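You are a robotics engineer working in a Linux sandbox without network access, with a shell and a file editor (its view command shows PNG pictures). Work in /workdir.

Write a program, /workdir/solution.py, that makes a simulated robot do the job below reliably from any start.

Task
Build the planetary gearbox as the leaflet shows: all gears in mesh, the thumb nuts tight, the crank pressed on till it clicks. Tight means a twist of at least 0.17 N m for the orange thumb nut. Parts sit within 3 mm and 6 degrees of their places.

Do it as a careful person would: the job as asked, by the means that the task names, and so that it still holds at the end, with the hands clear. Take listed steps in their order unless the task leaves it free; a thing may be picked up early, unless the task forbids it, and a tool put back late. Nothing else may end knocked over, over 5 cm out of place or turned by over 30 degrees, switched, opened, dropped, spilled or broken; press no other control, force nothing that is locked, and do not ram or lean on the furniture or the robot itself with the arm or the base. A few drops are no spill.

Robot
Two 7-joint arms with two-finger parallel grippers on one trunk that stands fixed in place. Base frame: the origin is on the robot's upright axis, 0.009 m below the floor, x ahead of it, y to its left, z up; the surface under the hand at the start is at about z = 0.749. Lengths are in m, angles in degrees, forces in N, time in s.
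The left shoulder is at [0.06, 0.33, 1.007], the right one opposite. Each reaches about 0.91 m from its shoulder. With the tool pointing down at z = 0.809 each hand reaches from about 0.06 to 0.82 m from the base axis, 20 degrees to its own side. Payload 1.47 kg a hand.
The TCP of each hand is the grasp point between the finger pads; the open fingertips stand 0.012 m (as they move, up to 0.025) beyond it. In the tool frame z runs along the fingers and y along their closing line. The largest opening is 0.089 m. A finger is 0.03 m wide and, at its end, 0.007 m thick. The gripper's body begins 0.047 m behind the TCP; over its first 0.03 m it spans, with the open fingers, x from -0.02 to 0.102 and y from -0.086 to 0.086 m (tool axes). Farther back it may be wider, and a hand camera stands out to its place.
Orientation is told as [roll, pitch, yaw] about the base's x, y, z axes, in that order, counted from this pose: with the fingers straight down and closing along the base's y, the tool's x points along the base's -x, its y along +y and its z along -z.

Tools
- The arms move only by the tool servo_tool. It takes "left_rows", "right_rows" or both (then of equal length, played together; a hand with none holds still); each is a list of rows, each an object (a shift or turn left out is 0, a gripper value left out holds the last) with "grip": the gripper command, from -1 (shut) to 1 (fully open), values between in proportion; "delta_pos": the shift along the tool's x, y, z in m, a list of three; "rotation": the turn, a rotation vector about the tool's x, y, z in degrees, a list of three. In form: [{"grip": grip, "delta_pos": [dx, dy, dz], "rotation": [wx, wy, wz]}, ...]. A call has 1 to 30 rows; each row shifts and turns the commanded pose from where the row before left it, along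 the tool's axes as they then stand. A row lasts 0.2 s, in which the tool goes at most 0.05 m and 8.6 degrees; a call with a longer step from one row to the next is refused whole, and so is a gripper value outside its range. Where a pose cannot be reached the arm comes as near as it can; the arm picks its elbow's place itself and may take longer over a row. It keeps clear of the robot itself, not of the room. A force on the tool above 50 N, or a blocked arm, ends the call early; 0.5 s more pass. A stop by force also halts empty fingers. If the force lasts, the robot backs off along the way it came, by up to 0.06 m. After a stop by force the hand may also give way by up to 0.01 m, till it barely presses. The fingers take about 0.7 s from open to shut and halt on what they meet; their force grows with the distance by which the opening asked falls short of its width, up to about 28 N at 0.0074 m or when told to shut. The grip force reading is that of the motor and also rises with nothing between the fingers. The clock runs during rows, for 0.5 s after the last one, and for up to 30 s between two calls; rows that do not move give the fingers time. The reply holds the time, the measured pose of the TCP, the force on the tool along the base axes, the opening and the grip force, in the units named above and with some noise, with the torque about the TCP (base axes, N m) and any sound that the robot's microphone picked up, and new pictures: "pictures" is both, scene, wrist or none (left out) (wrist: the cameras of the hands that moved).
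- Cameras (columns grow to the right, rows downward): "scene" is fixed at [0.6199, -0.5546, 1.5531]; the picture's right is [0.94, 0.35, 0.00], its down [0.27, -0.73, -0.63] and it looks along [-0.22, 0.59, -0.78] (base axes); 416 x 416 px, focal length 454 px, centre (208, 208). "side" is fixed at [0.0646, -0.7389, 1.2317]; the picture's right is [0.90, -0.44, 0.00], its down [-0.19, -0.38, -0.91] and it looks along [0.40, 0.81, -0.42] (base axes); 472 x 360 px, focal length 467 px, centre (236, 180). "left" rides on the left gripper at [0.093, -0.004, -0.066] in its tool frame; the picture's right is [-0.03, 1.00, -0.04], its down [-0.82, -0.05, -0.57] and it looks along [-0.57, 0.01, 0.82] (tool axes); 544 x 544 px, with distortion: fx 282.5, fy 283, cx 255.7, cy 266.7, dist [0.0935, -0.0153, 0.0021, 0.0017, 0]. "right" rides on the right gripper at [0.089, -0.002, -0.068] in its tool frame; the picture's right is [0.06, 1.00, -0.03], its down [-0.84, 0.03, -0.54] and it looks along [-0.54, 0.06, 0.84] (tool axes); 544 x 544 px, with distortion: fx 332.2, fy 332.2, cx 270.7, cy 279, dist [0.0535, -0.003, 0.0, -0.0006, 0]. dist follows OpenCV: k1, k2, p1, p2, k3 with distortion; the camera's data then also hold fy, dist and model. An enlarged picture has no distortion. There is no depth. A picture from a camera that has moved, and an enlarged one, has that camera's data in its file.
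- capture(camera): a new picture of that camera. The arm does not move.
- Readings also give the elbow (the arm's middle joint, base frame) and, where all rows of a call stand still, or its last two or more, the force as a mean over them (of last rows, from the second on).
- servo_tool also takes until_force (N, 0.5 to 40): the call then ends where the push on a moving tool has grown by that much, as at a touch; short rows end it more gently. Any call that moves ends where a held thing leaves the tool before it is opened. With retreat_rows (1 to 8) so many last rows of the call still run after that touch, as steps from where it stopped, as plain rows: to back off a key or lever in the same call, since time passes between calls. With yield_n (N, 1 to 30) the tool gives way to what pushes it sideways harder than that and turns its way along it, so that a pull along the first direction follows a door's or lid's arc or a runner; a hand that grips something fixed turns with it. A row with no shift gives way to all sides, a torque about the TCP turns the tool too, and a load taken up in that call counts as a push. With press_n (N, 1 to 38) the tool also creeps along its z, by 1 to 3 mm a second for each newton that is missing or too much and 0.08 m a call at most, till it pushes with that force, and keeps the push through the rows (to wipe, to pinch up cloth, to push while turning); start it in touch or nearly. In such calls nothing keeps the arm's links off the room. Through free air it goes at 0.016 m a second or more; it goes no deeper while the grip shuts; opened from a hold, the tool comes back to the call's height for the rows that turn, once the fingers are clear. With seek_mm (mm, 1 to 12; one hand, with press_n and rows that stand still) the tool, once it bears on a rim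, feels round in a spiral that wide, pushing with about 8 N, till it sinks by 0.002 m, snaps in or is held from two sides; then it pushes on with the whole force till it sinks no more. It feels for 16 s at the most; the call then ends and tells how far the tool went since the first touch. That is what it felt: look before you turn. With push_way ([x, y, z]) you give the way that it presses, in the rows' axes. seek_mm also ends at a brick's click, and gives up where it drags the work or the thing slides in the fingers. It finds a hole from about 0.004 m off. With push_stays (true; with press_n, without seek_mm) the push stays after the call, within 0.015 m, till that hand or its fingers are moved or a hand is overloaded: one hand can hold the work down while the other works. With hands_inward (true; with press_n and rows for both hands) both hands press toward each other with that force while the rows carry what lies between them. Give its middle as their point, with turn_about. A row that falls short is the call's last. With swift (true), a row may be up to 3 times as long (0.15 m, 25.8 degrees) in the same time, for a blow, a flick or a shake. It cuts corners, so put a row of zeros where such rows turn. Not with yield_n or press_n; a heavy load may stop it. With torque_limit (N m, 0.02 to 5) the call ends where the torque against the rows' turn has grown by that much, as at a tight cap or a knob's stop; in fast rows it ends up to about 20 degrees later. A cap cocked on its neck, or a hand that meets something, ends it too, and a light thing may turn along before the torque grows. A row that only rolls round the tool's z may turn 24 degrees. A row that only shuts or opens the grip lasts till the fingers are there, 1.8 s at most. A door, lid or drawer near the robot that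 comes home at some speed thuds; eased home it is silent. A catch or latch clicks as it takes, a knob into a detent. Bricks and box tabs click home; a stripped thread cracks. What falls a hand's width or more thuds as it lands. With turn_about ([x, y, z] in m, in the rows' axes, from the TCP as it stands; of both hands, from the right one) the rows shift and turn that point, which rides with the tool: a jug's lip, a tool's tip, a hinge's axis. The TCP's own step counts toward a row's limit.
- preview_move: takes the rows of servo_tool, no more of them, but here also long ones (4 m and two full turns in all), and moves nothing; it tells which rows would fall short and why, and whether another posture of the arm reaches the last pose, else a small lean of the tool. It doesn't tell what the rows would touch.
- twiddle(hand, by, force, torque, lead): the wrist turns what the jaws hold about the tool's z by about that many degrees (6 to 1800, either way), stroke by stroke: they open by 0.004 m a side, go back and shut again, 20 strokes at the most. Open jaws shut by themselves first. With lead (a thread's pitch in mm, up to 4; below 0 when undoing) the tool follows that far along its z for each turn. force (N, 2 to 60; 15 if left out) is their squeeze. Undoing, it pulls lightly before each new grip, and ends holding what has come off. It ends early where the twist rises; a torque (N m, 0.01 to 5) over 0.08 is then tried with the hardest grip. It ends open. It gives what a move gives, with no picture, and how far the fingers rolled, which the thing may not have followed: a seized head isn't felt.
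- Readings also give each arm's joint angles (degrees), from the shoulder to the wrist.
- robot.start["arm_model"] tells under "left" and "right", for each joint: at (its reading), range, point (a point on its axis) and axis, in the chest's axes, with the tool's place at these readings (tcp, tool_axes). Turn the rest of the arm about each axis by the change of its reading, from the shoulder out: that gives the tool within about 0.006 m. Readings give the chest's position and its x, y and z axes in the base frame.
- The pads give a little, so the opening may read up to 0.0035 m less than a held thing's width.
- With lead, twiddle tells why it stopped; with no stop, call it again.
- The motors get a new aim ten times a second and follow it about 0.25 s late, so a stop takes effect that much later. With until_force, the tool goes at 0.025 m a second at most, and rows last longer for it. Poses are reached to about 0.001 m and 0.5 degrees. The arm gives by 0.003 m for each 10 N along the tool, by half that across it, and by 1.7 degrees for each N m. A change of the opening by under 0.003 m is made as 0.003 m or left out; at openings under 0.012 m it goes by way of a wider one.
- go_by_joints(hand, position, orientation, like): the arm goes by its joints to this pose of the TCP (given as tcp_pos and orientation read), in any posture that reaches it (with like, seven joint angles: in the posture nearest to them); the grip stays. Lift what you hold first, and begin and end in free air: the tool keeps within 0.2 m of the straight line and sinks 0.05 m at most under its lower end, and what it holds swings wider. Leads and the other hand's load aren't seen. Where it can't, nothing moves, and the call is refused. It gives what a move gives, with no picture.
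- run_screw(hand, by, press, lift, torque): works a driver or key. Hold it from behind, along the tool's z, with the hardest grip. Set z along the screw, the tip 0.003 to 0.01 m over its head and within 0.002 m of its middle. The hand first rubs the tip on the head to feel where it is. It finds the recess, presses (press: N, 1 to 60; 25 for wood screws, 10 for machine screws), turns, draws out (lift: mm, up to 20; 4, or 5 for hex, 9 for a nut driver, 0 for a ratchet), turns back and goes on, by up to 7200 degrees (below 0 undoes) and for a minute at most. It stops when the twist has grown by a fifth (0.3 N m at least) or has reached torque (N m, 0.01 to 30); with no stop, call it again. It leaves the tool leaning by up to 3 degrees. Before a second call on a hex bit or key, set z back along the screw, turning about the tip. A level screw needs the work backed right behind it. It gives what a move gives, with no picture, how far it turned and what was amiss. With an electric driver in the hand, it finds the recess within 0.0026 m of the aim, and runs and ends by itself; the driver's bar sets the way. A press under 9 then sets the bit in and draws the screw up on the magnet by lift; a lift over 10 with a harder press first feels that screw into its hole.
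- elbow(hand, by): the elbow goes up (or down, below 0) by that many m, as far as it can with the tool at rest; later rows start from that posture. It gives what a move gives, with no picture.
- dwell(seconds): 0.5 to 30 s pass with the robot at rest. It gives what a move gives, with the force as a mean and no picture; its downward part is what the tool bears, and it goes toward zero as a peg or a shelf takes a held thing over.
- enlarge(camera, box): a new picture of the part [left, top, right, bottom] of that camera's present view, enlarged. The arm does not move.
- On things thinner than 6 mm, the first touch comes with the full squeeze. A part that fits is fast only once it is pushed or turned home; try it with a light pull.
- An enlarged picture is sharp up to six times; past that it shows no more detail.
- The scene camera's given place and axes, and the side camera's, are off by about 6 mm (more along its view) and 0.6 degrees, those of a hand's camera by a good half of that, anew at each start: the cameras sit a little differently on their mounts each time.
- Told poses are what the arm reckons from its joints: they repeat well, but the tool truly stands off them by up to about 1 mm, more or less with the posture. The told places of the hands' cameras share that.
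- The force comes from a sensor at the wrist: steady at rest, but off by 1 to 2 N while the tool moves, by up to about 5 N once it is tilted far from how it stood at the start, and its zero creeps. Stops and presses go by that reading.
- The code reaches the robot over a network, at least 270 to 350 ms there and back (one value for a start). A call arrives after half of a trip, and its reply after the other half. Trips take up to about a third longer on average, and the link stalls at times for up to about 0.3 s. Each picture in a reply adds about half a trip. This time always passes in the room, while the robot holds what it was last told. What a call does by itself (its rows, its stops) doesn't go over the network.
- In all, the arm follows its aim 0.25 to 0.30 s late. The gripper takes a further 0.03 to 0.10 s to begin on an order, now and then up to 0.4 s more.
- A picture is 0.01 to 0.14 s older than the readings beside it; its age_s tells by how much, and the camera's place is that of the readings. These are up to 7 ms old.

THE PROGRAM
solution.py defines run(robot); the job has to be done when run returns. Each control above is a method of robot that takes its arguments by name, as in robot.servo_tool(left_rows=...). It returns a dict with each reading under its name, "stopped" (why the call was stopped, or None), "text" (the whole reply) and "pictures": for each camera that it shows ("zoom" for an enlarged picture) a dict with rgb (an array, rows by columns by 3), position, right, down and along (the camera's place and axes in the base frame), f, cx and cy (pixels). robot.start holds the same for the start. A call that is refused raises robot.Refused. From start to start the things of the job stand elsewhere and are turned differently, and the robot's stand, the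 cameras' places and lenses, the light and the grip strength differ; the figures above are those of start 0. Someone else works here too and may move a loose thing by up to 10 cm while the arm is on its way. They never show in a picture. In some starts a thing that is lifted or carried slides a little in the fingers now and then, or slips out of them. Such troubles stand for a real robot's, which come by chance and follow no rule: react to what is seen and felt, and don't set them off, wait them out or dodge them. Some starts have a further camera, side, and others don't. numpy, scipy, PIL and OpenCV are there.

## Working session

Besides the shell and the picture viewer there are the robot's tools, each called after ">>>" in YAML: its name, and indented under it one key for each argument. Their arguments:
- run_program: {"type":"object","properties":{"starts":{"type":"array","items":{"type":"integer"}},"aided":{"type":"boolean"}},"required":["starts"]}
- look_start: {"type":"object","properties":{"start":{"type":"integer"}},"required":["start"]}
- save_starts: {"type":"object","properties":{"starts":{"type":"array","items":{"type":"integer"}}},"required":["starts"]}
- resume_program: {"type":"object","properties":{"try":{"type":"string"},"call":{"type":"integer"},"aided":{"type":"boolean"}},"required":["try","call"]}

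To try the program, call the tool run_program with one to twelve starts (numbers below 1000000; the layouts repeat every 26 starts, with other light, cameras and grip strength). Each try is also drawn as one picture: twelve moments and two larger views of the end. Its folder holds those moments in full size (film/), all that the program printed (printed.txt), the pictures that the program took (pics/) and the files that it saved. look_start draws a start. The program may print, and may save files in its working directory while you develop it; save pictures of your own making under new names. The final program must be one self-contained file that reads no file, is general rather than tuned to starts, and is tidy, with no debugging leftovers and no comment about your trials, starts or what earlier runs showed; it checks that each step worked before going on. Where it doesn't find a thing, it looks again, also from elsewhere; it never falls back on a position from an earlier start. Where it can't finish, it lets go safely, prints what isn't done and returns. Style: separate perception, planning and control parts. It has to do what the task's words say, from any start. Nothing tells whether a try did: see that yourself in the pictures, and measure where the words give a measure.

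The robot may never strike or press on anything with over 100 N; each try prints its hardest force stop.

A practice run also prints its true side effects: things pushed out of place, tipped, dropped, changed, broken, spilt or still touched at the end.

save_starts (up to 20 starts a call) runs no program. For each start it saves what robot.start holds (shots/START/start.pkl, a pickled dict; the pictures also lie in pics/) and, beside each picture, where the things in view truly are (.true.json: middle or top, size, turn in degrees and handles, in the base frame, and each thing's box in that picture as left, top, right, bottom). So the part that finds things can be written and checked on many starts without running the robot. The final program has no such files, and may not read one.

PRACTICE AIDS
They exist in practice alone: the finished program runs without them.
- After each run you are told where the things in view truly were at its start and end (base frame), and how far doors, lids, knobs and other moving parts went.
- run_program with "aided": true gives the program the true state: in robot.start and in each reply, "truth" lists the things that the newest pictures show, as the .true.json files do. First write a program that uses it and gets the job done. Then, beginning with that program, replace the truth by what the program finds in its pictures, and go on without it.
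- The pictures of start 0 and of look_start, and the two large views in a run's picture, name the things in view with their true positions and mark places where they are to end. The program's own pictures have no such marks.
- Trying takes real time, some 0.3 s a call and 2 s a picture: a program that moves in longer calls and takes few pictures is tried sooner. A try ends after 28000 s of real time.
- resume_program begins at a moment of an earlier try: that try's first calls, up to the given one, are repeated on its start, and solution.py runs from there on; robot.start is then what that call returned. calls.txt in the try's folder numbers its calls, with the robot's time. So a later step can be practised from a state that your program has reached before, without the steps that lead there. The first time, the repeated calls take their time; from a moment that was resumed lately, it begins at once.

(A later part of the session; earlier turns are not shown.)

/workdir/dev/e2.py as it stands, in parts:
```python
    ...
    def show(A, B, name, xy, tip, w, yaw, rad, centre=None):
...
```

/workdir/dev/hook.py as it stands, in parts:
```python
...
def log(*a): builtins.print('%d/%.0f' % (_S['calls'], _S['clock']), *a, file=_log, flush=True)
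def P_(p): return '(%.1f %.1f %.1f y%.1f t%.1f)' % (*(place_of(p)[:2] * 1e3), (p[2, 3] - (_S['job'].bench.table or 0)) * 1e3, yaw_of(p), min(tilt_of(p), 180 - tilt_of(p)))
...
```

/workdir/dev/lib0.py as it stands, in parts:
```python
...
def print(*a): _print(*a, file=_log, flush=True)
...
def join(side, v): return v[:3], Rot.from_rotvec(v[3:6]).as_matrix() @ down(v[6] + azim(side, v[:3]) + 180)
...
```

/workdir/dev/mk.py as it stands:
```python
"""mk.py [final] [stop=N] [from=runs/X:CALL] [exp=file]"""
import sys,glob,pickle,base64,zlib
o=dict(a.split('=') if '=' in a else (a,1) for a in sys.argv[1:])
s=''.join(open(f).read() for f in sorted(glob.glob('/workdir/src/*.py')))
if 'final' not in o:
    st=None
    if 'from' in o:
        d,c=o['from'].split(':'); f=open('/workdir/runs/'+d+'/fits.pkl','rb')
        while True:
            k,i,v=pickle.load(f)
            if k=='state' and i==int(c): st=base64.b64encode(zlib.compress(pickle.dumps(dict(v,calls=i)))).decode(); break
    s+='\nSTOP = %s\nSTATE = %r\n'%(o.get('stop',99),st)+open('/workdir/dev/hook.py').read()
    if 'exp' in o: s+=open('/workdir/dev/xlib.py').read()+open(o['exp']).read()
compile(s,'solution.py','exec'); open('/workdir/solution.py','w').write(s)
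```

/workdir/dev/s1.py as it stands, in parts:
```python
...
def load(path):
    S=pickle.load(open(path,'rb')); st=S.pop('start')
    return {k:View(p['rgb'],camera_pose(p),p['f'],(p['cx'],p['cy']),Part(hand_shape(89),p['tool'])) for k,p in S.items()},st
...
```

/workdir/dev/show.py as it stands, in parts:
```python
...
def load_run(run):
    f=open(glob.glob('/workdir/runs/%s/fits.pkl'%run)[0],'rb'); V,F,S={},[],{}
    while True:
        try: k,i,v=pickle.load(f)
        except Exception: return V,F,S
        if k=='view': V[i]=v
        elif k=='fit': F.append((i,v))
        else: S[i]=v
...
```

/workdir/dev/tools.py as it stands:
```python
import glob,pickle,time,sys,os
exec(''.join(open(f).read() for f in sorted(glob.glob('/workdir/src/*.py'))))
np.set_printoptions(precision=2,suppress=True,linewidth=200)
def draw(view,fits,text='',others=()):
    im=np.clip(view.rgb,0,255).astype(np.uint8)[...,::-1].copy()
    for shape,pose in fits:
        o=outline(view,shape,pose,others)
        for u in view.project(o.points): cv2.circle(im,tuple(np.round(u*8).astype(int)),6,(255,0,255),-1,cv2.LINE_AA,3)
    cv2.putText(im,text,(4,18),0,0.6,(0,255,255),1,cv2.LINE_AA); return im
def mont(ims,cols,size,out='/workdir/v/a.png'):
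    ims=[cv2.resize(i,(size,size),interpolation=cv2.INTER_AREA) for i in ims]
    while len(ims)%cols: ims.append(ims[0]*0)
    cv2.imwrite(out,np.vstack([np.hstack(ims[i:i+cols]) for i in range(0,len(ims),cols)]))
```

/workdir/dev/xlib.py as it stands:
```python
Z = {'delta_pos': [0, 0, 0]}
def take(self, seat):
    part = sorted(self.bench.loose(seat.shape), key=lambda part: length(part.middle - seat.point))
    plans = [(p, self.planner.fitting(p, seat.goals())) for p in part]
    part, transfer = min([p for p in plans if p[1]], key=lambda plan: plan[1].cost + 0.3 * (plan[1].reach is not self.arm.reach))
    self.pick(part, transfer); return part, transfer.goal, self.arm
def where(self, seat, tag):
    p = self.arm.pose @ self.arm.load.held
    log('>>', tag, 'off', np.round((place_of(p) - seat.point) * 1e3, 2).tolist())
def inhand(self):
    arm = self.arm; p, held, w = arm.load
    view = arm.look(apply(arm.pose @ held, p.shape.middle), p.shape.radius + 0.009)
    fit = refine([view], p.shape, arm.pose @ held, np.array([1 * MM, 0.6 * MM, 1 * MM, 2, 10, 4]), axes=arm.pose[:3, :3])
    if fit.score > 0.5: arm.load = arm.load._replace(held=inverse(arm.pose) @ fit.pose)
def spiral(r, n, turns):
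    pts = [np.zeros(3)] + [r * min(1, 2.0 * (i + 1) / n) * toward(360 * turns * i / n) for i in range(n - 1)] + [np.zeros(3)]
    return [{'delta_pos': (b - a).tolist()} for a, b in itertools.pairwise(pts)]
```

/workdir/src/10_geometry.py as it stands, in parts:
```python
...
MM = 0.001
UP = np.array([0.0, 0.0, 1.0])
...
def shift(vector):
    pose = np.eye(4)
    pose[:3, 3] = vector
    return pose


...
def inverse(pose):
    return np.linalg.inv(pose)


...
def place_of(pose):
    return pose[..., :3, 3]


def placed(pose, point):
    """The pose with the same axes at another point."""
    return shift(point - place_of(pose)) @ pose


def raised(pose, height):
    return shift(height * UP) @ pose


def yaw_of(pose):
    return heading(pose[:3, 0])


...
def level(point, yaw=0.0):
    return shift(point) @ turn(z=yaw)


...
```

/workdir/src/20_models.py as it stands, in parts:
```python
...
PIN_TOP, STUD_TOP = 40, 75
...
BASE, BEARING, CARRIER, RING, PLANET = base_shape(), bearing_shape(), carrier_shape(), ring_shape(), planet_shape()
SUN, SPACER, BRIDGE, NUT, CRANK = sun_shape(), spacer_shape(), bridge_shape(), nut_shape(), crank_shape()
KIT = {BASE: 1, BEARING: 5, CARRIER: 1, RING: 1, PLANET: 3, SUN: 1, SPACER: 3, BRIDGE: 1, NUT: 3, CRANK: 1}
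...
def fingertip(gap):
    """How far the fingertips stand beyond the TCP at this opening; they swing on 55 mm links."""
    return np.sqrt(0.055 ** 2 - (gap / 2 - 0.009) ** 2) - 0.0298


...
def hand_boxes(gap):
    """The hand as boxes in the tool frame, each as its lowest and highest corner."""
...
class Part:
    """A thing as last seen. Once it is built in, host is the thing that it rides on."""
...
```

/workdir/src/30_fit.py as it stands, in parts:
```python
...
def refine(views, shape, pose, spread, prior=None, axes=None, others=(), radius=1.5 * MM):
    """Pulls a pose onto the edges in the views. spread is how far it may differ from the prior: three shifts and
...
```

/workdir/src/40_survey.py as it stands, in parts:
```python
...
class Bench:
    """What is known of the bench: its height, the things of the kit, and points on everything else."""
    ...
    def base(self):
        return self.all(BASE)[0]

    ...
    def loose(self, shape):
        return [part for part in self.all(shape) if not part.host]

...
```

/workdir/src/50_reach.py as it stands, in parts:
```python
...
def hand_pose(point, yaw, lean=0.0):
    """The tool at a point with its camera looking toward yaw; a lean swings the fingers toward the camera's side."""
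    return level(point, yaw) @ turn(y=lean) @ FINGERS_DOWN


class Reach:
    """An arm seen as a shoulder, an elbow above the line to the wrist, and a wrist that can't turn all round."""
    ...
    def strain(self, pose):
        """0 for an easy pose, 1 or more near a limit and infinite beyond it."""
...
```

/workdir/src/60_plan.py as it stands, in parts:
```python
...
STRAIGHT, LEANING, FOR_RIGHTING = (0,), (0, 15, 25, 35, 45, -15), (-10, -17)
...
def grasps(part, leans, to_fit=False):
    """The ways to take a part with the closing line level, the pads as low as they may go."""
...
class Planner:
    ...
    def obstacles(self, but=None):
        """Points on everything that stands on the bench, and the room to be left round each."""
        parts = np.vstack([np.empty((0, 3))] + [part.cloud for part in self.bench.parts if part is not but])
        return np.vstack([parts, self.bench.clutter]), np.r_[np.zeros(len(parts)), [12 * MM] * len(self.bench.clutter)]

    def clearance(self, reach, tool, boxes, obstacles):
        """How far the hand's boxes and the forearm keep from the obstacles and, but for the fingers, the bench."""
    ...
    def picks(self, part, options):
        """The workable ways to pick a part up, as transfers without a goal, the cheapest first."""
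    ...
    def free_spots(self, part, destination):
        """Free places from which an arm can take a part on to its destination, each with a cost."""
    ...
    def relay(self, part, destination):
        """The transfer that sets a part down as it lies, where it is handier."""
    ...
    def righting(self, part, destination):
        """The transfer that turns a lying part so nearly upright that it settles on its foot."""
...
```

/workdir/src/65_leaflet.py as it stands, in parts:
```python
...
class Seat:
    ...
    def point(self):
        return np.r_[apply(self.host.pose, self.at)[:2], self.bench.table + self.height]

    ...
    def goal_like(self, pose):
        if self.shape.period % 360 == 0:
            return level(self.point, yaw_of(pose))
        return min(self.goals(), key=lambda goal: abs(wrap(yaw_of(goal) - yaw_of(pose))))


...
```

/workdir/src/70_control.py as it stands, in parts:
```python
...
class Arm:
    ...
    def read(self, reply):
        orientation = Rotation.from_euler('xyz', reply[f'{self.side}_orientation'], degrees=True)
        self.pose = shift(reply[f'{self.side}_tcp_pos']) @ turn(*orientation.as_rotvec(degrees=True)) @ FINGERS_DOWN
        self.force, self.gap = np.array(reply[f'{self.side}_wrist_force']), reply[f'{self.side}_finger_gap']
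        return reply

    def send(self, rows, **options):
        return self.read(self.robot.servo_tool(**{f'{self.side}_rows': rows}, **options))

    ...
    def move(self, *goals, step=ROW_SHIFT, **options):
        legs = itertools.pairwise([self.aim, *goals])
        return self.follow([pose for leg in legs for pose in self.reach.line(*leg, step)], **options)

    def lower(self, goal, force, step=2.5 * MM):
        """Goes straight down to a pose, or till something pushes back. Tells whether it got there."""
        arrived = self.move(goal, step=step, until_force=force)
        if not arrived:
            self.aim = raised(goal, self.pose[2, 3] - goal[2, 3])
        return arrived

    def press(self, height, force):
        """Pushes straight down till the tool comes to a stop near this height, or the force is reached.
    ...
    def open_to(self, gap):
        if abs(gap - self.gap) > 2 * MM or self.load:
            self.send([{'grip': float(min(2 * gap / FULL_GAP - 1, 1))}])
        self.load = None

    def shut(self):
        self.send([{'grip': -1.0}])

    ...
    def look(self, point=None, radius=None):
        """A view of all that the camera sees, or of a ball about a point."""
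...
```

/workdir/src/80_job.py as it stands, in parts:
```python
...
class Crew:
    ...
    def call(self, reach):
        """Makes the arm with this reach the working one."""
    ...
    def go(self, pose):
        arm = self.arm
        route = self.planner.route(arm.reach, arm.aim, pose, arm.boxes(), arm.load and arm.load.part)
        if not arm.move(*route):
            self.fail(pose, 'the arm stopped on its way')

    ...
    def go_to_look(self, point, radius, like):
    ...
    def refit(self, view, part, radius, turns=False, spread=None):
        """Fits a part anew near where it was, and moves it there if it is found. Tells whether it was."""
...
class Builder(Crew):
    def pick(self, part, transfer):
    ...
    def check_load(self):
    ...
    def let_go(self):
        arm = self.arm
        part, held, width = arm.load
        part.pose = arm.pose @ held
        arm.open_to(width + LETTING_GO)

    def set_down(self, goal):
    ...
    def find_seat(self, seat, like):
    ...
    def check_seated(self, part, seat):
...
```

View /workdir/v/a.png

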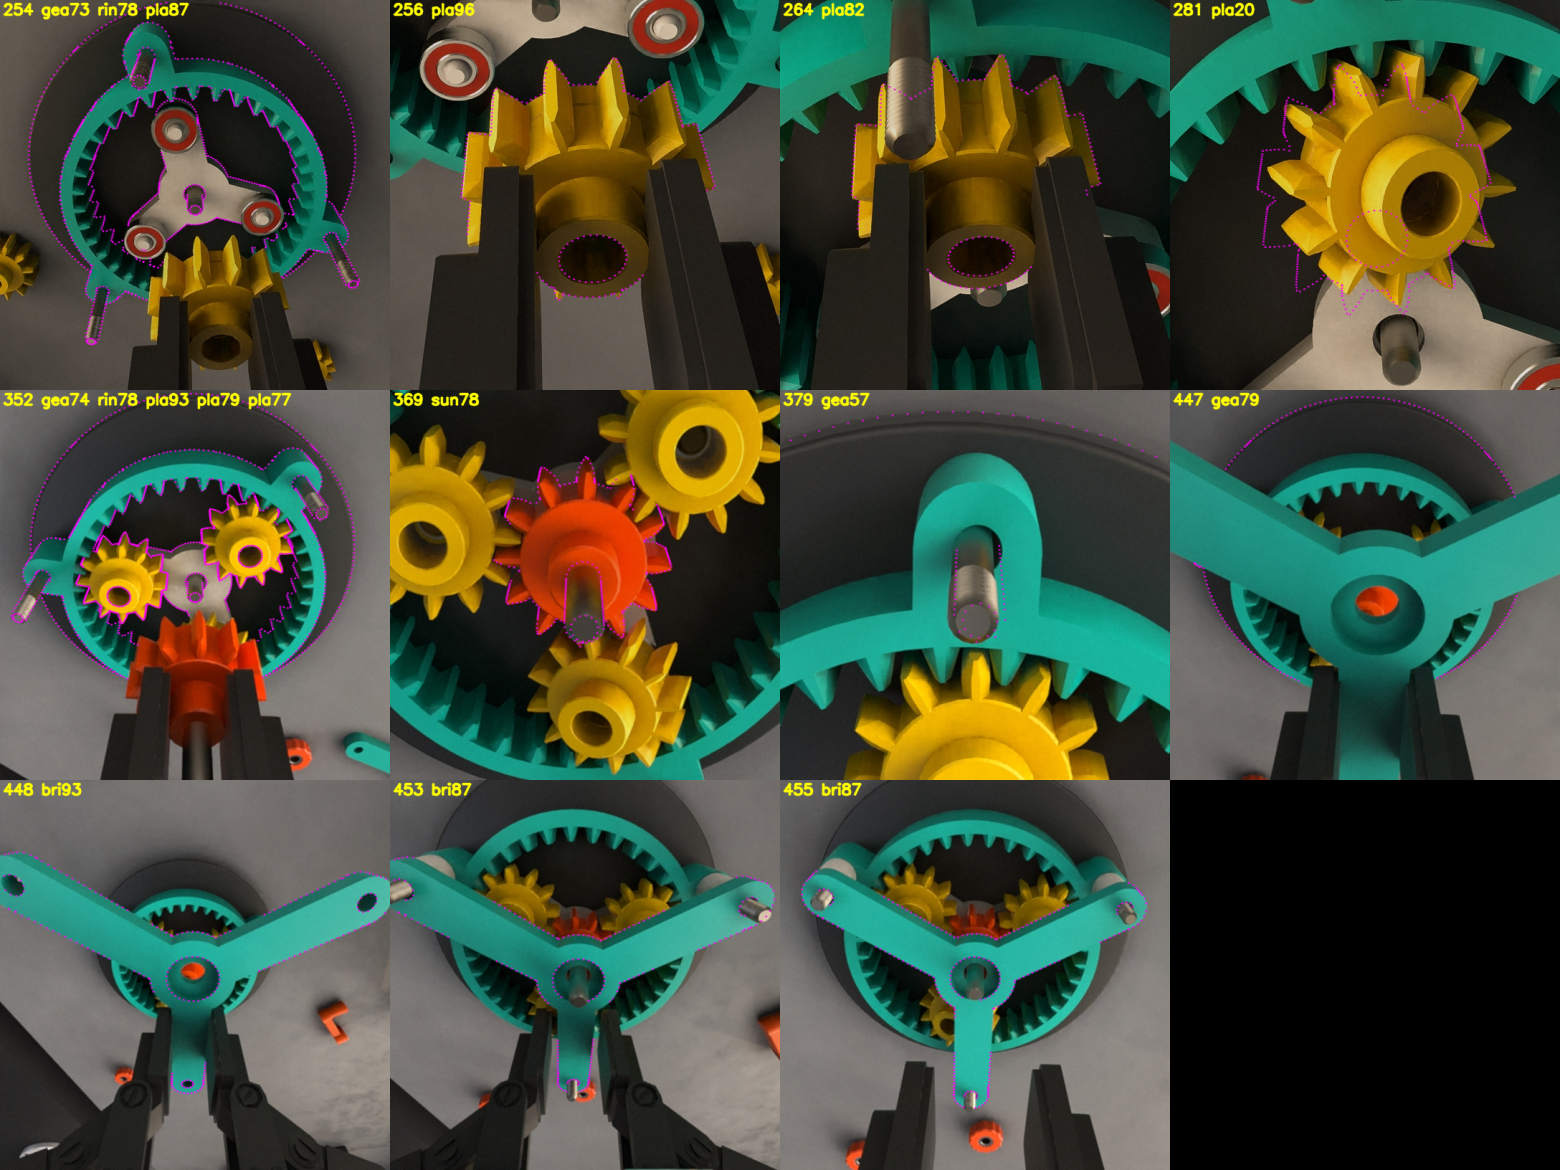

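```bash
cd /workdir; cat > dev/x3.py <<'E'
def experiment(self, seat):
    rng = np.random.default_rng(1)
    for arm, p, yaw in ((self.arms[0], (0.43, 0.04), 62), (self.arms[0], (0.6, 0.1), 170), (self.arms[1], (0.5, 0.0), -100)):
        self.call(arm.reach)
        for mode, gain, dz, step in (('none', 0, 3, 1.5), ('corr', 1, 3, 1.5), ('none', 0, 5, 5), ('corr', 1, 5, 5)):
            goal = hand_pose([p[0] + rng.normal() * .01, p[1] + rng.normal() * .01, 0.93], yaw)
            self.go(shift([0.02, 0.02, 0.06]) @ goal); self.go(raised(goal, 0.04)); arm.lower(goal, 5, step=5 * MM); out, out2 = [], []
            a = arm.aim
            for i in range(7):
                r = place_of(arm.pose); arm.look(place_of(arm.pose), 0.01); e = place_of(arm.pose) - place_of(goal); out.append('%.2f,%.2f' % tuple(e[:2] * 1e3)); out2.append('%.2f,%.2f' % tuple((r - place_of(arm.pose))[:2] * 1e3))
                d = np.r_[-gain * e[:2], -dz * MM]; n = int(dz / step)
                arm.send([{'delta_pos': (d @ a[:3, :3] / n).tolist()}] * n, until_force=3); a = shift(d) @ a
            arm.aim = a
            log('>>', mode, dz, step, ' '.join(out)); 
            if mode == 'none': log('>>     read', ' '.join(out2))
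    raise SystemExit
E
python3 dev/mk.py from=013_start0:94 exp=dev/x3.py
```

```text
(no output)
```

>>> resume_program:
  try: "013_start0"
  call: 94

```text
start 0: the program ran to its end; ended at 381 s after 206 calls; force stops 0; side effects: none; picture: runs/021_start0/film.png
truly, at the start (base frame, m): gearbox base middle [0.431, 0.039, 0.787], turned -78.0 degrees; red bearing middle [0.481, -0.103, 0.753], turned 104.0 degrees; red bearing middle [0.359, -0.085, 0.753], turned 155.0 degrees; red bearing middle [0.281, 0.07, 0.753], turned 145.0 degrees; red bearing middle [0.327, 0.186, 0.753], turned -36.0 degrees; red bearing middle [0.261, 0.213, 0.753], turned 35.0 degrees; planet carrier middle [0.552, 0.223, 0.758], turned -50.0 degrees; ring gear middle [0.371, 0.31, 0.761], turned -157.0 degrees; planet gear middle [0.557, 0.023, 0.762], turned 29.0 degrees; planet gear middle [0.593, 0.384, 0.762], turned -69.0 degrees; planet gear middle [0.446, 0.21, 0.762], turned 35.0 degrees; sun gear middle [0.339, -0.303, 0.777], turned 14.0 degrees; three-armed bridge middle [0.473, -0.217, 0.754], turned -99.0 degrees; white spacer middle [0.518, 0.326, 0.758], turned 168.0 degrees; white spacer middle [0.631, -0.175, 0.758], turned -167.0 degrees; white spacer middle [0.324, -0.042, 0.758], turned 93.0 degrees
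truly, at the end (base frame, m): gearbox base middle [0.431, 0.039, 0.787], turned -78.0 degrees; red bearing middle [0.481, -0.103, 0.753], turned 104.0 degrees; red bearing middle [0.359, -0.085, 0.753], turned 155.0 degrees; red bearing middle [0.281, 0.07, 0.753], turned 145.0 degrees; red bearing middle [0.327, 0.186, 0.753], turned -36.0 degrees; red bearing middle [0.261, 0.213, 0.753], turned 35.0 degrees; planet carrier middle [0.552, 0.223, 0.758], turned -50.0 degrees; ring gear middle [0.371, 0.31, 0.761], turned -157.0 degrees; planet gear middle [0.557, 0.023, 0.762], turned 29.0 degrees; planet gear middle [0.593, 0.384, 0.762], turned -69.0 degrees; planet gear middle [0.446, 0.21, 0.762], turned 35.0 degrees; sun gear middle [0.339, -0.303, 0.777], turned 14.0 degrees; three-armed bridge middle [0.473, -0.217, 0.754], turned -99.0 degrees; white spacer middle [0.631, -0.175, 0.758], turned -167.0 degrees; white spacer middle [0.324, -0.042, 0.758], turned 93.0 degrees; orange thumb nut middle [0.32, 0.134, 0.756], turned -4.0 degrees
```

```bash
cd /workdir; dev/L 021 0 999 ">>|Error"
```

```text
112 >> none 3 1.5 -0.03,-0.59 0.32,-0.49 0.22,-0.60 0.41,-0.60 0.07,0.01 0.21,-0.06 -0.21,0.02
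112 >> read -0.22,0.07 -0.37,-0.33 -0.18,-0.02 -0.17,-0.22 -0.23,0.17 -0.06,0.05 -0.04,-0.14
129 >> corr 3 1.5 -0.47,-0.29 0.42,-0.09 -0.41,-0.40 0.05,0.51 0.13,0.51 0.37,-0.81 -0.26,0.40
146 >> none 5 5 -0.07,-0.01 0.20,-0.26 0.21,-0.39 0.08,0.32 0.02,0.39 0.16,0.44 -0.41,0.03
146 >> read -0.28,-0.25 -0.55,0.00 0.04,0.03 -0.14,0.02 -0.18,-0.25 -0.21,0.10 -0.25,-0.59
163 >> corr 5 5 0.12,-0.22 0.16,-0.05 -0.35,0.55 0.24,-0.53 0.33,0.37 -0.67,-0.32 0.23,-0.03
180 >> none 3 1.5 -0.86,0.56 -0.58,0.69 -0.35,0.85 -0.38,0.87 -0.19,0.88 -0.17,0.77 -0.96,0.26
180 >> read 0.41,-0.20 0.13,-0.13 0.40,-0.59 0.13,-0.31 0.14,-0.42 0.22,-0.41 0.31,-0.40
197 >> corr 3 1.5 -0.10,0.33 -0.79,0.05 0.39,-0.34 0.31,0.52 -0.40,-0.85 0.60,0.12 -0.51,0.04
214 >> none 5 5 -0.40,0.09 -0.19,0.09 -0.42,-0.18 -0.12,-0.13 -0.50,0.12 -0.10,-0.00 -0.17,-0.09
214 >> read 0.36,-0.16 0.25,-0.06 0.38,-0.19 0.48,-0.14 0.26,0.11 0.16,-0.17 0.34,0.02
231 >> corr 5 5 -0.46,0.26 0.05,0.24 0.16,0.14 0.57,-0.03 -0.85,-0.21 0.47,-0.00 -0.25,-0.51
249 >> none 3 1.5 -0.50,-0.08 -0.14,0.01 -0.33,0.01 0.02,0.04 0.19,0.53 -0.95,-0.17 -0.73,-0.06
249 >> read 0.10,0.40 -0.26,0.42 0.33,0.41 0.08,0.38 -0.08,-0.00 0.15,0.49 0.03,0.39
266 >> corr 3 1.5 -0.17,-0.12 -0.13,-0.12 0.07,0.06 -0.03,-0.03 0.31,-0.03 0.39,0.07 -0.69,-0.12
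283 >> none 5 5 -0.21,-0.12 -0.45,0.05 -0.08,0.16 -0.23,0.26 -0.28,0.38 -0.51,0.48 -0.33,-0.25
283 >> read 0.02,0.48 0.37,0.31 0.10,-0.01 0.15,0.30 -0.10,0.28 0.53,0.08 0.25,0.71
300 >> corr 5 5 -0.26,-0.18 0.25,0.15 0.24,0.15 -0.66,0.05 0.22,-0.35 0.63,-0.15 -0.85,0.52
```

```bash
cd /workdir; sed -i 's/ || \$1+0==0//' dev/L; grep CHECKPOINT runs/020_start0/log.txt | tail -1; cat > dev/x3.py <<'E'
def experiment(self, seat):
    T = self.bench.table
    if seat.shape is BEARING: seat.height = 65 * MM
    part, goal, arm = take(self, seat); T = self.bench.table
    self.find_seat(seat, goal @ inverse(arm.load.held)); self.check_load()
    tool = seat.goal_like(goal) @ inverse(arm.load.held)
    self.go(raised(tool, (STUD_TOP + 22) * MM - seat.height)); arm.lower(raised(tool, seat.entry - seat.height + 5 * MM), 5, step=5 * MM)
    for _ in range(2): arm.lower(raised(tool, -1 * MM), 2.5, step=1.2 * MM); where(self, seat, 'touch')
    if seat.shape is BEARING:
        self.let_go(); gap, top = 14.5 * MM, 7 * MM
        over = placed(arm.aim, place_of(part.pose) + (top + fingertip(gap) + 4 * MM) * UP)
        arm.move(over); arm.open_to(gap); arm.look(part.middle, 0.03)
        h = T + 58.2 * MM + top + fingertip(gap)
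        arm.lower(raised(over, -0.014), 2, step=1.5 * MM)
        low = arm.press(h, 38); log('>> pressed to', (low - h) * 1e3)
        part.pose = placed(part.pose, np.r_[seat.point[:2], T + 0.0582 + low - h])
        arm.move(over)
    else:
        arm.look(seat.point + 0.015 * UP, 0.03)
        for i in range(5):
            r = arm.read(arm.robot.twiddle(hand=arm.side, by=(360, 720, 720, 720, 720)[i], force=20, torque=0.24, lead=1)); arm.aim = arm.pose
            v = arm.look(seat.point + 0.01 * UP, 0.04)
            fs = [refine([v], NUT, level(seat.point + dz * MM * UP, y), np.array([.5 * MM, .5 * MM, 0.005, 1, 1, 30])) for dz in (0, 2, 4, 6, 8) for y in (0, 15)]
            f = max(fs, key=lambda f: f.score); log('>> nut', P_(f.pose), f.score, r['stopped'], [k for k in r if not k.startswith(('left', 'right'))])
            if f.pose[2, 3] - T < 0.0657: break
        arm.load = None; part.pose = f.pose
        arm.open_to(0.036)
    self.check_seated(part, seat)
E
python3 dev/mk.py from=020_start0:456 exp=dev/x3.py stop=16
```

```text
456/734 CHECKPOINT 456 seat 14 wall 795
```

>>> resume_program:
  try: "020_start0"
  call: 456

```text
start 0: the program ran to its end; ended at 1012 s after 66 calls; force stops 0; side effects: none; picture: runs/022_start0/film.png
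truly, at the start (base frame, m): gearbox base middle [0.431, 0.039, 0.787], turned -78.0 degrees; red bearing middle [0.481, -0.103, 0.753], turned 104.0 degrees; red bearing middle [0.359, -0.085, 0.753], turned 155.0 degrees; red bearing middle [0.281, 0.07, 0.753], turned 145.0 degrees; red bearing middle [0.327, 0.186, 0.753], turned -36.0 degrees; red bearing middle [0.261, 0.213, 0.753], turned 35.0 degrees; planet carrier middle [0.552, 0.223, 0.758], turned -50.0 degrees; ring gear middle [0.371, 0.31, 0.761], turned -157.0 degrees; planet gear middle [0.557, 0.023, 0.762], turned 29.0 degrees; planet gear middle [0.593, 0.384, 0.762], turned -69.0 degrees; planet gear middle [0.446, 0.21, 0.762], turned 35.0 degrees; sun gear middle [0.339, -0.303, 0.777], turned 14.0 degrees; three-armed bridge middle [0.473, -0.217, 0.754], turned -99.0 degrees; white spacer middle [0.518, 0.326, 0.758], turned 168.0 degrees; white spacer middle [0.631, -0.175, 0.758], turned -167.0 degrees; white spacer middle [0.324, -0.042, 0.758], turned 93.0 degrees
truly, at the end (base frame, m): gearbox base middle [0.493, 0.131, 0.787], turned -176.0 degrees; red bearing middle [0.493, 0.096, 0.776], turned 7.0 degrees; red bearing middle [0.523, 0.149, 0.777], turned 82.0 degrees; red bearing middle [0.493, 0.131, 0.813], turned -58.0 degrees; planet carrier middle [0.485, 0.136, 0.773], turned 151.0 degrees; ring gear middle [0.485, 0.135, 0.775], turned 64.0 degrees; planet gear middle [0.523, 0.15, 0.787], turned -82.0 degrees; planet gear middle [0.464, 0.154, 0.789], turned -160.0 degrees; planet gear middle [0.493, 0.096, 0.787], turned -54.0 degrees; sun gear middle [0.493, 0.131, 0.801], turned -78.0 degrees; three-armed bridge middle [0.494, 0.113, 0.81], turned -176.0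 degrees; white spacer middle [0.43, 0.163, 0.796], turned 74.0 degrees; white spacer middle [0.497, 0.061, 0.796], turned 106.0 degrees; white spacer middle [0.552, 0.171, 0.796], turned -11.0 degrees; orange thumb nut middle [0.32, 0.134, 0.756], turned -4.0 degrees; orange thumb nut middle [0.39, -0.123, 0.756], turned -69.0 degrees
```

```bash
cd /workdir; W=600 dev/L 022 466 999 ">>|uf2|twid|Error|PICK|l 1 .*gap1|fit .[0-9]+, "
```

```text
470 >> touch off [0.46, 0.41, 12.89]
471 >> touch off [0.57, 0.46, 12.99]
487 >> pressed to 1.449290608477205
491 fit [489, 491] bearing (429.2 38.0 60.1 y23.9 t0.7) d [0.3 -0.1 0.4] dy-0.0 s1.00
492 PICK thumb nut(297.7 -116.9 -0.5 y18.9 t0.0) T(L c0.8 open38 goal(498.6 52.5 65.2 y11.8 t0.0))
506 >> touch off [0.47, 0.54, 5.76]
507 >> touch off [0.47, 0.54, 5.76]
509 twidd l 0 {'by': 360, 'force': 20, 'torque': 0.24, 'lead': 1} [499.6 53.5 99.2] [0.9 0.6 27.2] F [0.1 0. -0.3] T-0.01 gap36.5 fingers rolled: 360.0 strokes: 3
510 >> nut (499.2 54.3 70.3 y12.0 t0.3) 0.9858757062146892 None ['stopped', 'text', 'clock', 'chest position', 'chest axes', 'fingers rolled', 'strokes', 'pictures']
511 twidd l 0 {'by': 720, 'force': 20, 'torque': 0.24, 'lead': 1} [500.7 55.2 97.5] [0.8 0.8 26.7] F [0.1 -0.2 -0.4] T-0.01 gap37.1 fingers rolled: 720.0 strokes: 5
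512 >> nut (500.4 55.3 68.4 y10.7 t0.2) 0.9858757062146892 None ['stopped', 'text', 'clock', 'chest position', 'chest axes', 'fingers rolled', 'strokes', 'pictures']
513 twidd l 0 {'by': 720, 'force': 20, 'torque': 0.24, 'lead': 1} [500.9 56. 96.4] [0.9 0.4 27.] F [0. 0. -0.5] T-0.01 gap37.1 fingers rolled: 720.0 strokes: 5
514 >> nut (499.6 56.2 67.3 y11.0 t0.9) 0.9572649572649573 None ['stopped', 'text', 'clock', 'chest position', 'chest axes', 'fingers rolled', 'strokes', 'pictures']
515 twidd l 0 {'by': 720, 'force': 20, 'torque': 0.24, 'lead': 1} [501. 56.6 95.5] [1.6 0. 58.6] F [0.1 -0.2 -0.3] T-0.02 gap36.5 fingers rolled: 378.0 strokes: 4 stopped: the twist at the wrist rose to the torque asked for
516 >> nut (499.9 56.5 65.9 y12.1 t1.1) 0.901685393258427 the twist at the wrist rose to the torque asked for ['stopped', 'text', 'clock', 'chest position', 'chest axes', 'fingers rolled', 'strokes', 'pictures']
517 twidd l 0 {'by': 720, 'force': 20, 'torque': 0.24, 'lead': 1} [499.2 57.7 95.6] [0.6 -1.4 127.3] F [0.3 -0.1 -0.4] T-0.02 gap36.8 fingers rolled: 110.0 strokes: 4 stopped: the twist at the wrist rose to the torque asked for
518 >> nut (499.5 54.4 70.5 y18.3 t0.9) 0.28888888888888886 the twist at the wrist rose to the torque asked for ['stopped', 'text', 'clock', 'chest position', 'chest axes', 'fingers rolled', 'strokes', 'pictures']
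521 fit [519, 521] thumb nut (497.2 59.9 65.4 y11.9 t0.9) d [-2.2 3. -5.] dy-6.4 s0.54
```

```bash
cd /workdir; dev/L 022 474 488 "servo"; grep twid runs/022_start0/log.txt | cut -c1-10; python3 dev/show.py 022_start0 475 489 491 508 510 516 518 521
```

```text
474 r 1 [431. 38.4 114.2] [0. 0.3 -102.4] F [0.3 -0.1 0.4] T0.04 gap14.7
476 r 10 uf2 [430.9 38.2 109.8] [0. 0.3 -102.4] F [0.2 -0.3 0.8] T0.03 gap14.7 @5: TOUCH
477 r 1 [431.1 38.4 109.7] [0.1 0.5 -102.4] F [-0.5 -1.2 7.2] T0.04 gap14.7
478 r 1 [430.9 38.3 107.8] [0.1 0.6 -102.4] F [-1.3 -0.7 11.3] T0.04 gap14.7
479 r 1 [431. 38.3 107.5] [0.2 0.6 -102.4] F [-1.9 -1.2 17.5] T0.04 gap15.4
480 r 1 [430.8 37.9 104.2] [0.4 0.8 -102.4] F [-1.5 -1. 19.7] T0.05 gap16.3
481 r 1 [430.7 37.9 101.1] [0.4 0.9 -102.5] F [-0.4 -0.9 19.4] T0.03 gap9.9
482 r 1 [430.9 38. 98.2] [0.7 0.7 -102.6] F [-1.5 -1.6 20.6] T0.04 gap11.2
483 r 1 [430.9 38. 94.4] [0.8 0.7 -102.7] F [-0.9 -1.5 20.6] T0.04 gap10.9
484 r 1 [431. 38.1 92.2] [0.7 0.8 -102.7] F [-1.5 -2.5 24.5] T0.05 gap10.9
485 r 1 [431.3 38. 92.1] [0.3 0.9 -102.3] F [-2.5 -2.8 31.4] T-0.02 gap11.2
486 r 1 [430.8 38.1 91.8] [0.3 1. -102.3] F [-3. -3.3 38.1] T0.02 gap11.5
487 r 1 [431.7 38.5 93.7] [-0.1 -0.1 -102.2] F [0.5 -0.1 0.5] T0.03 gap14.7 @1: the held thing left the tool
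488 r 1 [430.2 38.5 114.4] [0. -0.1 -102.6] F [0.5 -0.3 0.4] T0.02 gap14.7
509/841   
511/892   
513/945   
515/982   
517/1007  
```

View /workdir/v/a.png

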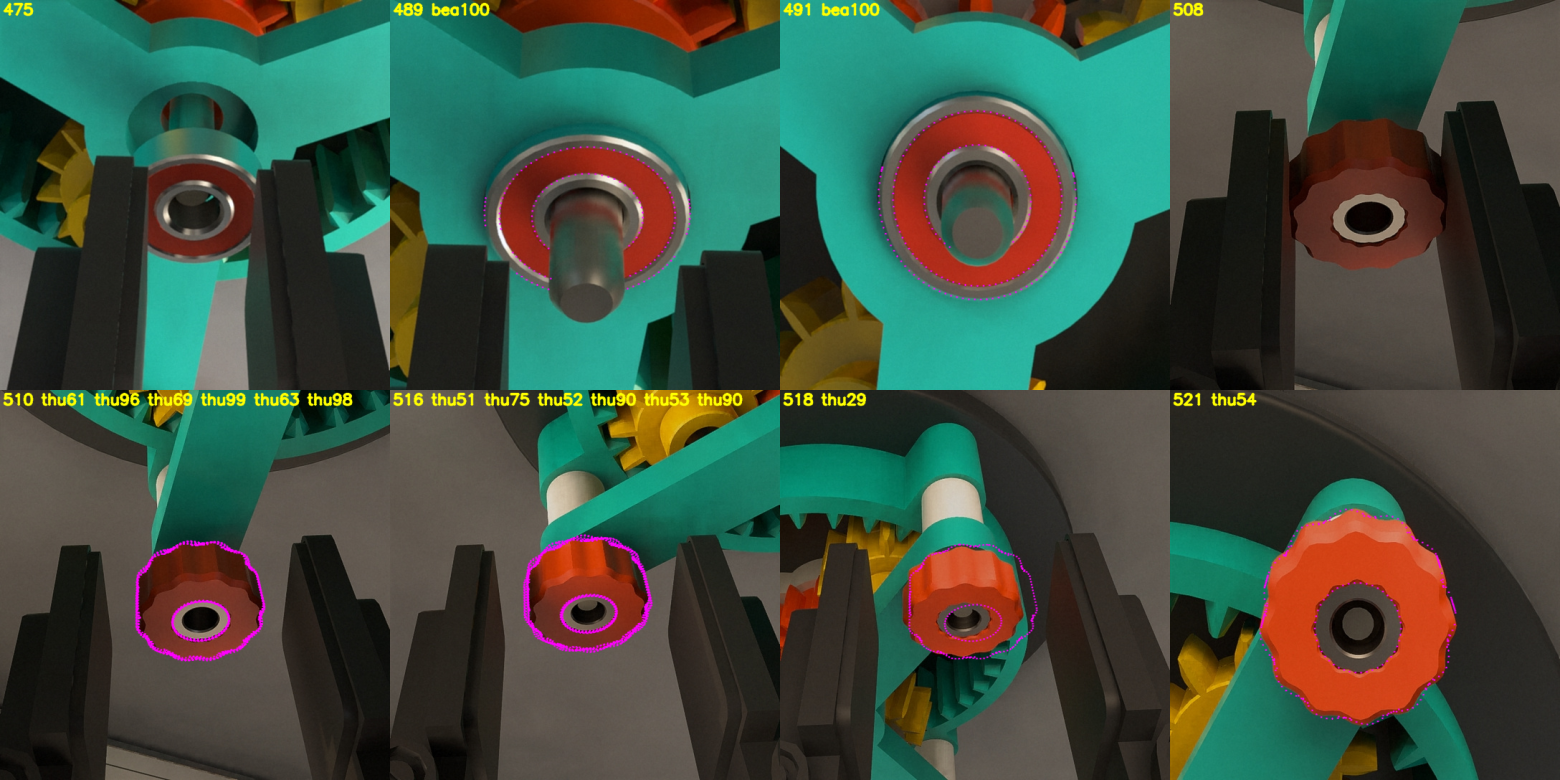

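```bash
cd /workdir; cat > dev/x3.py <<'E'
def experiment(self, seat):
    T = self.bench.table
    if seat.shape is NUT: return
    part = self.bench.loose(CRANK)[0]; t0 = time.time()
    tr = self.planner.righting(part, seat.point); log('>> plan', time.time() - t0)
    self.pick(part, tr); arm = self.arm; arm.look(part.middle, 0.05); self.set_down(tr.goal); arm.look(part.middle, 0.05)
    arm.open_to(arm.gap + 0.012); arm.move(arm.aim @ shift([0, 0, -0.03]))
    part.pose = level([*place_of(part.pose)[:2], T], yaw_of(part.pose))
    self.go_to_look(part.middle, 0.04, arm.aim); self.refit(arm.look(part.middle, 0.05), part, 15 * MM, True)
    part, goal, arm = take(self, seat)
    self.find_seat(seat, goal @ inverse(arm.load.held)); self.check_load()
    tool = seat.goal_like(goal) @ inverse(arm.load.held)
    self.go(raised(tool, (STUD_TOP + 22) * MM - seat.height)); arm.lower(raised(tool, seat.entry - seat.height + 5 * MM), 5, step=5 * MM)
    for _ in range(2): arm.lower(raised(tool, -4 * MM), 2.5, step=1.2 * MM); where(self, seat, 'touch')
    self.let_go(); gap, top = 4 * MM, 14.1 * MM
    over = placed(arm.aim, place_of(part.pose) + (top + fingertip(gap) + 4 * MM) * UP)
    arm.move(over); arm.shut(); arm.look(part.middle, 0.03)
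    h = T + 68 * MM + top + fingertip(gap)
    arm.lower(raised(over, -0.014), 2, step=1.5 * MM)
    low = arm.press(h, 38); log('>> pressed to', (low - h) * 1e3)
    part.pose = placed(part.pose, np.r_[seat.point[:2], T + 0.068 + low - h])
    arm.move(raised(over, 0.02))
    self.check_seated(part, seat)
E
python3 dev/mk.py from=022_start0:492 exp=dev/x3.py
```

```text
(no output)
```

>>> resume_program:
  try: "022_start0"
  call: 492

```text
start 0: the program ran to its end; ended at 788 s after 4 calls; force stops 0; side effects: none; picture: runs/023_start0/film.png
truly, at the start (base frame, m): gearbox base middle [0.431, 0.039, 0.787], turned -78.0 degrees; red bearing middle [0.481, -0.103, 0.753], turned 104.0 degrees; red bearing middle [0.359, -0.085, 0.753], turned 155.0 degrees; red bearing middle [0.281, 0.07, 0.753], turned 145.0 degrees; red bearing middle [0.327, 0.186, 0.753], turned -36.0 degrees; red bearing middle [0.261, 0.213, 0.753], turned 35.0 degrees; planet carrier middle [0.552, 0.223, 0.758], turned -50.0 degrees; ring gear middle [0.371, 0.31, 0.761], turned -157.0 degrees; planet gear middle [0.557, 0.023, 0.762], turned 29.0 degrees; planet gear middle [0.593, 0.384, 0.762], turned -69.0 degrees; planet gear middle [0.446, 0.21, 0.762], turned 35.0 degrees; sun gear middle [0.339, -0.303, 0.777], turned 14.0 degrees; three-armed bridge middle [0.473, -0.217, 0.754], turned -99.0 degrees; white spacer middle [0.518, 0.326, 0.758], turned 168.0 degrees; white spacer middle [0.631, -0.175, 0.758], turned -167.0 degrees; white spacer middle [0.324, -0.042, 0.758], turned 93.0 degrees
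truly, at the end (base frame, m): gearbox base middle [0.429, 0.038, 0.787], turned -78.0 degrees; red bearing middle [0.429, 0.038, 0.813], turned 40.0 degrees; planet carrier middle [0.426, 0.029, 0.773], turned -111.0 degrees; ring gear middle [0.426, 0.029, 0.775], turned 162.0 degrees; planet gear middle [0.407, 0.065, 0.787], turned 15.0 degrees; planet gear middle [0.41, 0.006, 0.789], turned -62.0 degrees; planet gear middle [0.464, 0.044, 0.787], turned 45.0 degrees; sun gear middle [0.429, 0.038, 0.801], turned 20.0 degrees; three-armed bridge middle [0.447, 0.042, 0.81], turned -78.0 degrees; white spacer middle [0.407, -0.029, 0.796], turned 172.0 degrees; white spacer middle [0.498, 0.052, 0.796], turned -156.0 degrees; white spacer middle [0.381, 0.091, 0.796], turned 87.0 degrees; orange thumb nut middle [0.32, 0.134, 0.756], turned -4.0 degrees; orange thumb nut middle [0.39, -0.123, 0.756], turned -69.0 degrees; orange thumb nut middle [0.297, -0.117, 0.756], turned 169.0 degrees; hand crank middle [0.578, -0.099, 0.758], turned 112.0 degrees
CRASH .set_down(tr.goal); arm.look(part.middle, 0.05)
    ~~~~~~~~~^^^^^^^^^^
  File "solution.py", line 1506, in g
    r = f(*a, **k)
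  File "solution.py", line 1369, in pick
    arm = self.call(transfer.reach)
                    ^^^^^^^^^^^^^^
AttributeError: 'NoneType' object has no attribute 'reach'
```

```bash
cd /workdir; W=250 dev/L 023 496 999 ">>|servo|Error|PICK|fit|SETB"; python3 dev/show.py 023_start0 490-600
```

```text
496 >> plan 1.6768245697021484
496 PICK crank(571.8 -121.0 9.9 y112.4 t89.8) NoneTraceback (most recent call last):
  File "/workdir/dev/show.py", line 27, in <module>
    c=min(len(ims),3 if len(ims)<=6 else 4 if len(ims)<=12 else 6); mont(ims,c,min(544,1560//c))
                                                                                       ~~~~^^~
ZeroDivisionError: integer division or modulo by zero
```

View /workdir/v/a.png

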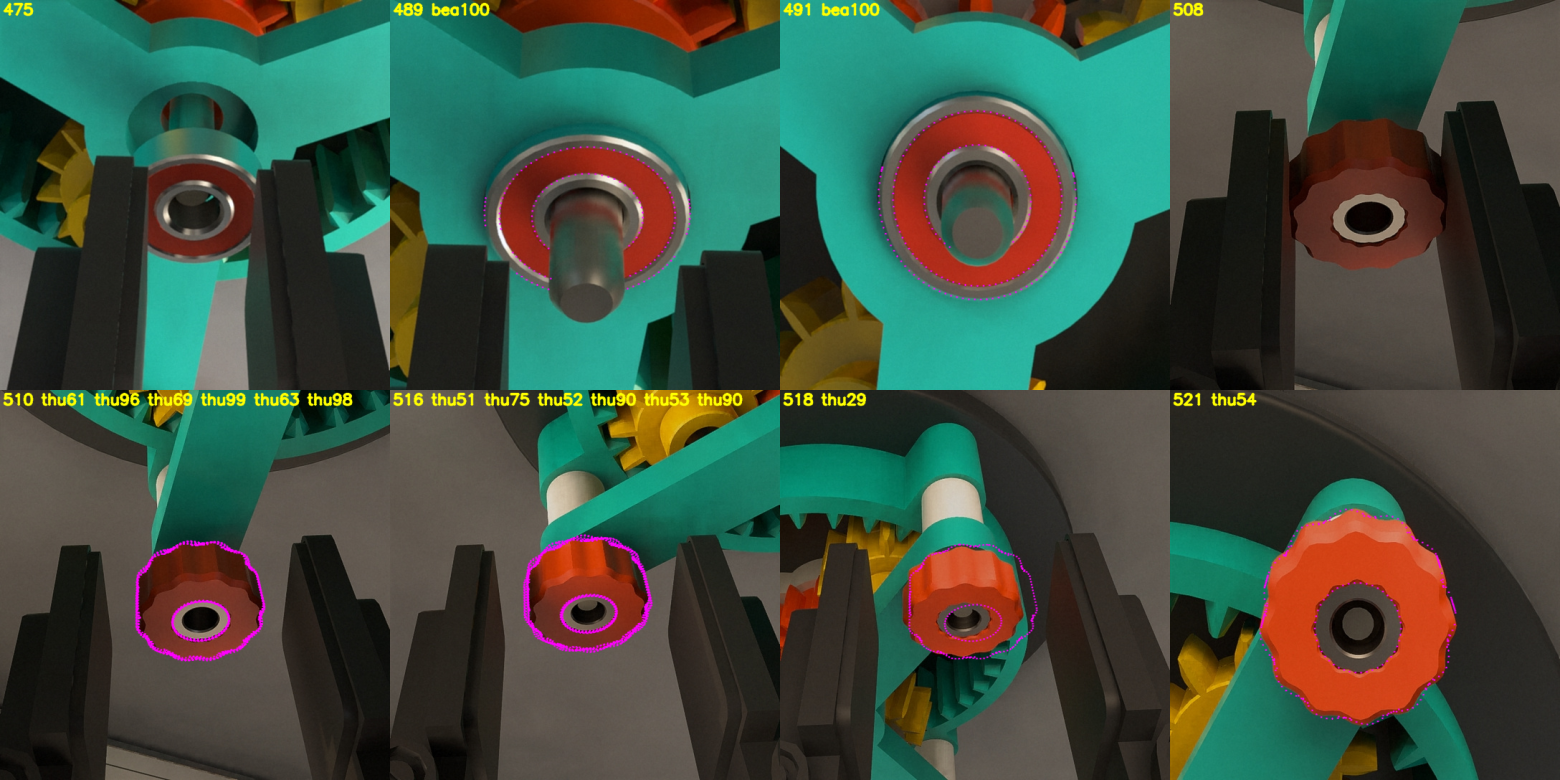

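```bash
cd /workdir; cat >> dev/tools.py <<'E'
RS=[Reach(np.array([.06,.33*s,1.007])) for s in (1,-1)]
def bench_from(d):
    by={s.name:s for s in KIT}; b=Bench(); b.table,b.clutter,b.extent=d['table'],d['clutter'].astype(float),d['extent']; b.parts=[Part(by[n],p) for n,p,h in d['parts']]
    for p,(n,_,h) in zip(b.parts,d['parts']): p.host=None if h is None else b.parts[h]
    return b
E
cat > /tmp/a.py <<'E'
__name__='x'
exec(open('/workdir/dev/show.py').read())
V,F,S=load_run('022_start0'); b=bench_from(S[492]); P=Planner(b,RS); c=b.loose(CRANK)[0]
print(c.pose, len(b.clutter))
gs=list(grasps(c,FOR_RIGHTING)); print(len(gs))
own=c.cloud,np.zeros(len(c.cloud)); ob=P.obstacles(c)
for g in gs[::3]:
    t=c.pose@g.tool
    print(place_of(g.tool)*1e3,g.tool[2,:3],round(g.cost,2),[round(r.strain(t),2) for r in RS],P.clearance(RS[0],t,hand_boxes(g.width+6*MM),own)*1e3,P.clearance(RS[0],t,hand_boxes(g.width+7*MM),ob)*1e3)
print(len(P.picks(c,gs)), len(list(P.free_spots(c,b.base.middle))))
E
python3 /tmp/a.py; cat dev/p1.py
```

```text
[[-0.38 -0.02  0.92  0.57]
 [ 0.92  0.04  0.38 -0.12]
 [-0.04  1.    0.    0.76]
 [ 0.    0.    0.    1.  ]] 4557
60
[17.03 16.47 16.06] [-0.99  0.    0.17] 0.8 [np.float64(0.02), inf] 3.0010241277971286 29.457220641584406
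[17.03 16.49 10.06] [-0.99  0.    0.17] 0.82 [np.float64(0.02), inf] 3.000185725567598 30.0
[17.03 16.5   6.06] [-0.99  0.    0.17] 0.83 [np.float64(0.02), inf] 3.000185725567598 30.0
[17.03 16.52  2.06] [-0.99  0.    0.17] 0.9 [np.float64(0.02), inf] 3.0001857255675426 30.0
[17.03 16.54 -3.94] [-0.99  0.    0.17] 1.06 [np.float64(0.01), inf] 3.000185725567598 30.0
[17.03 16.56 -9.94] [-0.99  0.    0.17] 1.31 [np.float64(0.01), inf] 3.000185725567598 30.0
[16.97 17.62 17.46] [-0.96  0.    0.29] 1.0 [np.float64(0.17), inf] 3.001475328997031 25.749363001656988
[16.97 17.63 13.46] [-0.96  0.    0.29] 1.02 [np.float64(0.16), inf] 3.0005729265972816 29.45468555585885
[16.97 17.67  3.46] [-0.96  0.    0.29] 1.07 [np.float64(0.15), inf] 3.0001857255675426 30.0
[16.97 17.69 -2.54] [-0.96  0.    0.29] 1.4 [np.float64(0.15), inf] 3.0001857255675426 30.0
[17.03 16.53 -0.34] [ 0.98 -0.   -0.18] 0.81 [np.float64(0.23), np.float64(0.0)] 3.000185725567598 -12.48464765587548
[17.03 16.51  5.66] [ 0.98 -0.   -0.18] 0.82 [np.float64(0.3), np.float64(0.0)] 3.000185725567598 -15.0
[17.03 16.49  9.66] [ 0.98 -0.   -0.18] 0.82 [np.float64(0.35), np.float64(0.0)] 3.000185725567598 -15.0
[17.03 16.48 13.66] [ 0.98 -0.   -0.18] 0.9 [np.float64(0.4), np.float64(0.0)] 3.000185725567598 -15.0
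[17.03 16.45 19.66] [ 0.98 -0.   -0.18] 1.05 [np.float64(0.5), np.float64(0.0)] 3.0005729265972816 -15.0
[17.03 16.43 25.66] [ 0.98 -0.   -0.18] 1.3 [np.float64(0.6), np.float64(0.0)] 3.0014753289969756 -15.0
[16.97 17.65  8.27] [ 0.96 -0.   -0.3 ] 1.01 [np.float64(0.92), np.float64(0.08)] 3.000185725567598 -15.0
[16.97 17.67  2.27] [ 0.96 -0.   -0.3 ] 1.02 [np.float64(0.8), np.float64(0.08)] 3.000185725567598 -15.0
[16.97 17.64 12.27] [ 0.96 -0.   -0.3 ] 1.06 [np.float64(1.02), np.float64(0.08)] 3.000185725567598 -15.0
[16.97 17.61 18.27] [ 0.96 -0.   -0.3 ] 1.39 [inf, np.float64(0.08)] 3.0005729265972816 -15.0
30 52
exec(open('/workdir/dev/tools.py').read())
import json
NAMES={'gearbox base':BASE,'red bearing':BEARING,'planet carrier':CARRIER,'ring gear':RING,'planet gear':PLANET,'sun gear':SUN,'three-armed bridge':BRIDGE,'white spacer':SPACER}
def truth(s):
    T={}
    for f in glob.glob(f'/workdir/shots/{s}/pics/*.true.json'):
        for t in json.load(open(f))['things']: T[(t['name'],*t['centre'])]=t
    return list(T.values())
def true_pose(t):
    sh=NAMES[t['name']]; best=None
    for off in ({BASE:[90],CARRIER:[0],RING:[0],BRIDGE:[90]}.get(sh,[0])):
        c=apply(turn(z=off),sh.corners); mid=(c.max(0)+c.min(0))/2*[1,1,0]*(sh is not BASE)
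        return level([*t['centre'][:2],t['foot_top_z'][0]],t['yaw'])@shift(-mid)@turn(z=off)
def bench_of(s):
    b=Bench(); T=truth(s); b.table=min(t['foot_top_z'][0] for t in T)
    b.parts=[Part(NAMES[t['name']],true_pose(t)) for t in T]; b.extent=ConvexHull(np.vstack([p.cloud for p in b.parts])[:,:2]).equations; return b
RS=[Reach(np.array([.06,y,1.007])) for y in (.33,-.33)]
if __name__=='__main__':
  t=time.time(); print({s.name:len(s.cloud) for s in KIT},time.time()-t)
  for s in map(int,sys.argv[1:]):
    b=bench_of(s); P=Planner(b,RS); B=b.base.pose; out=[]; t=time.time()
    for sh,z,st in ((CARRIER,14,120),(RING,13,120),(BRIDGE,55,120),(BEARING,13,15),(PLANET,24,30),(SPACER,60,15),(SUN,60,30)):
        for p in b.all(sh):
            goals=[B@level([.071*(sh is SPACER),0,z*MM],a) for a in range(0,360,st)]
            f=P.fitting(p,goals); tag='%s%.1f'%('LR'[RS.index(f.reach)],f.cost) if f else None
            if not f:
                f=P.relay(p,place_of(goals[0])); tag='rel%s%d/%.1f'%('LR'[RS.index(f.reach)],round(lean_of(p.pose@f.grasp.tool)),f.cost) if f else 'NONE'
            if tag[0] not in 'LR' or f.cost>3: out.append(sh.name[:8]+':'+tag)
    print(s,'%.1fs'%(time.time()-t),' '.join(out))
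```

```bash
cd /workdir; python3 - <<'E'
s=open('dev/x3.py').read()
s=s.replace("    tr = self.planner.righting(","    tr = self.planner.relay(part, seat.point); self.pick(part, tr); self.set_down(tr.goal)\n    tr = self.planner.righting(")
open('dev/x3.py','w').write(s)
E
python3 dev/mk.py from=022_start0:492 exp=dev/x3.py
```

```text
(no output)
```

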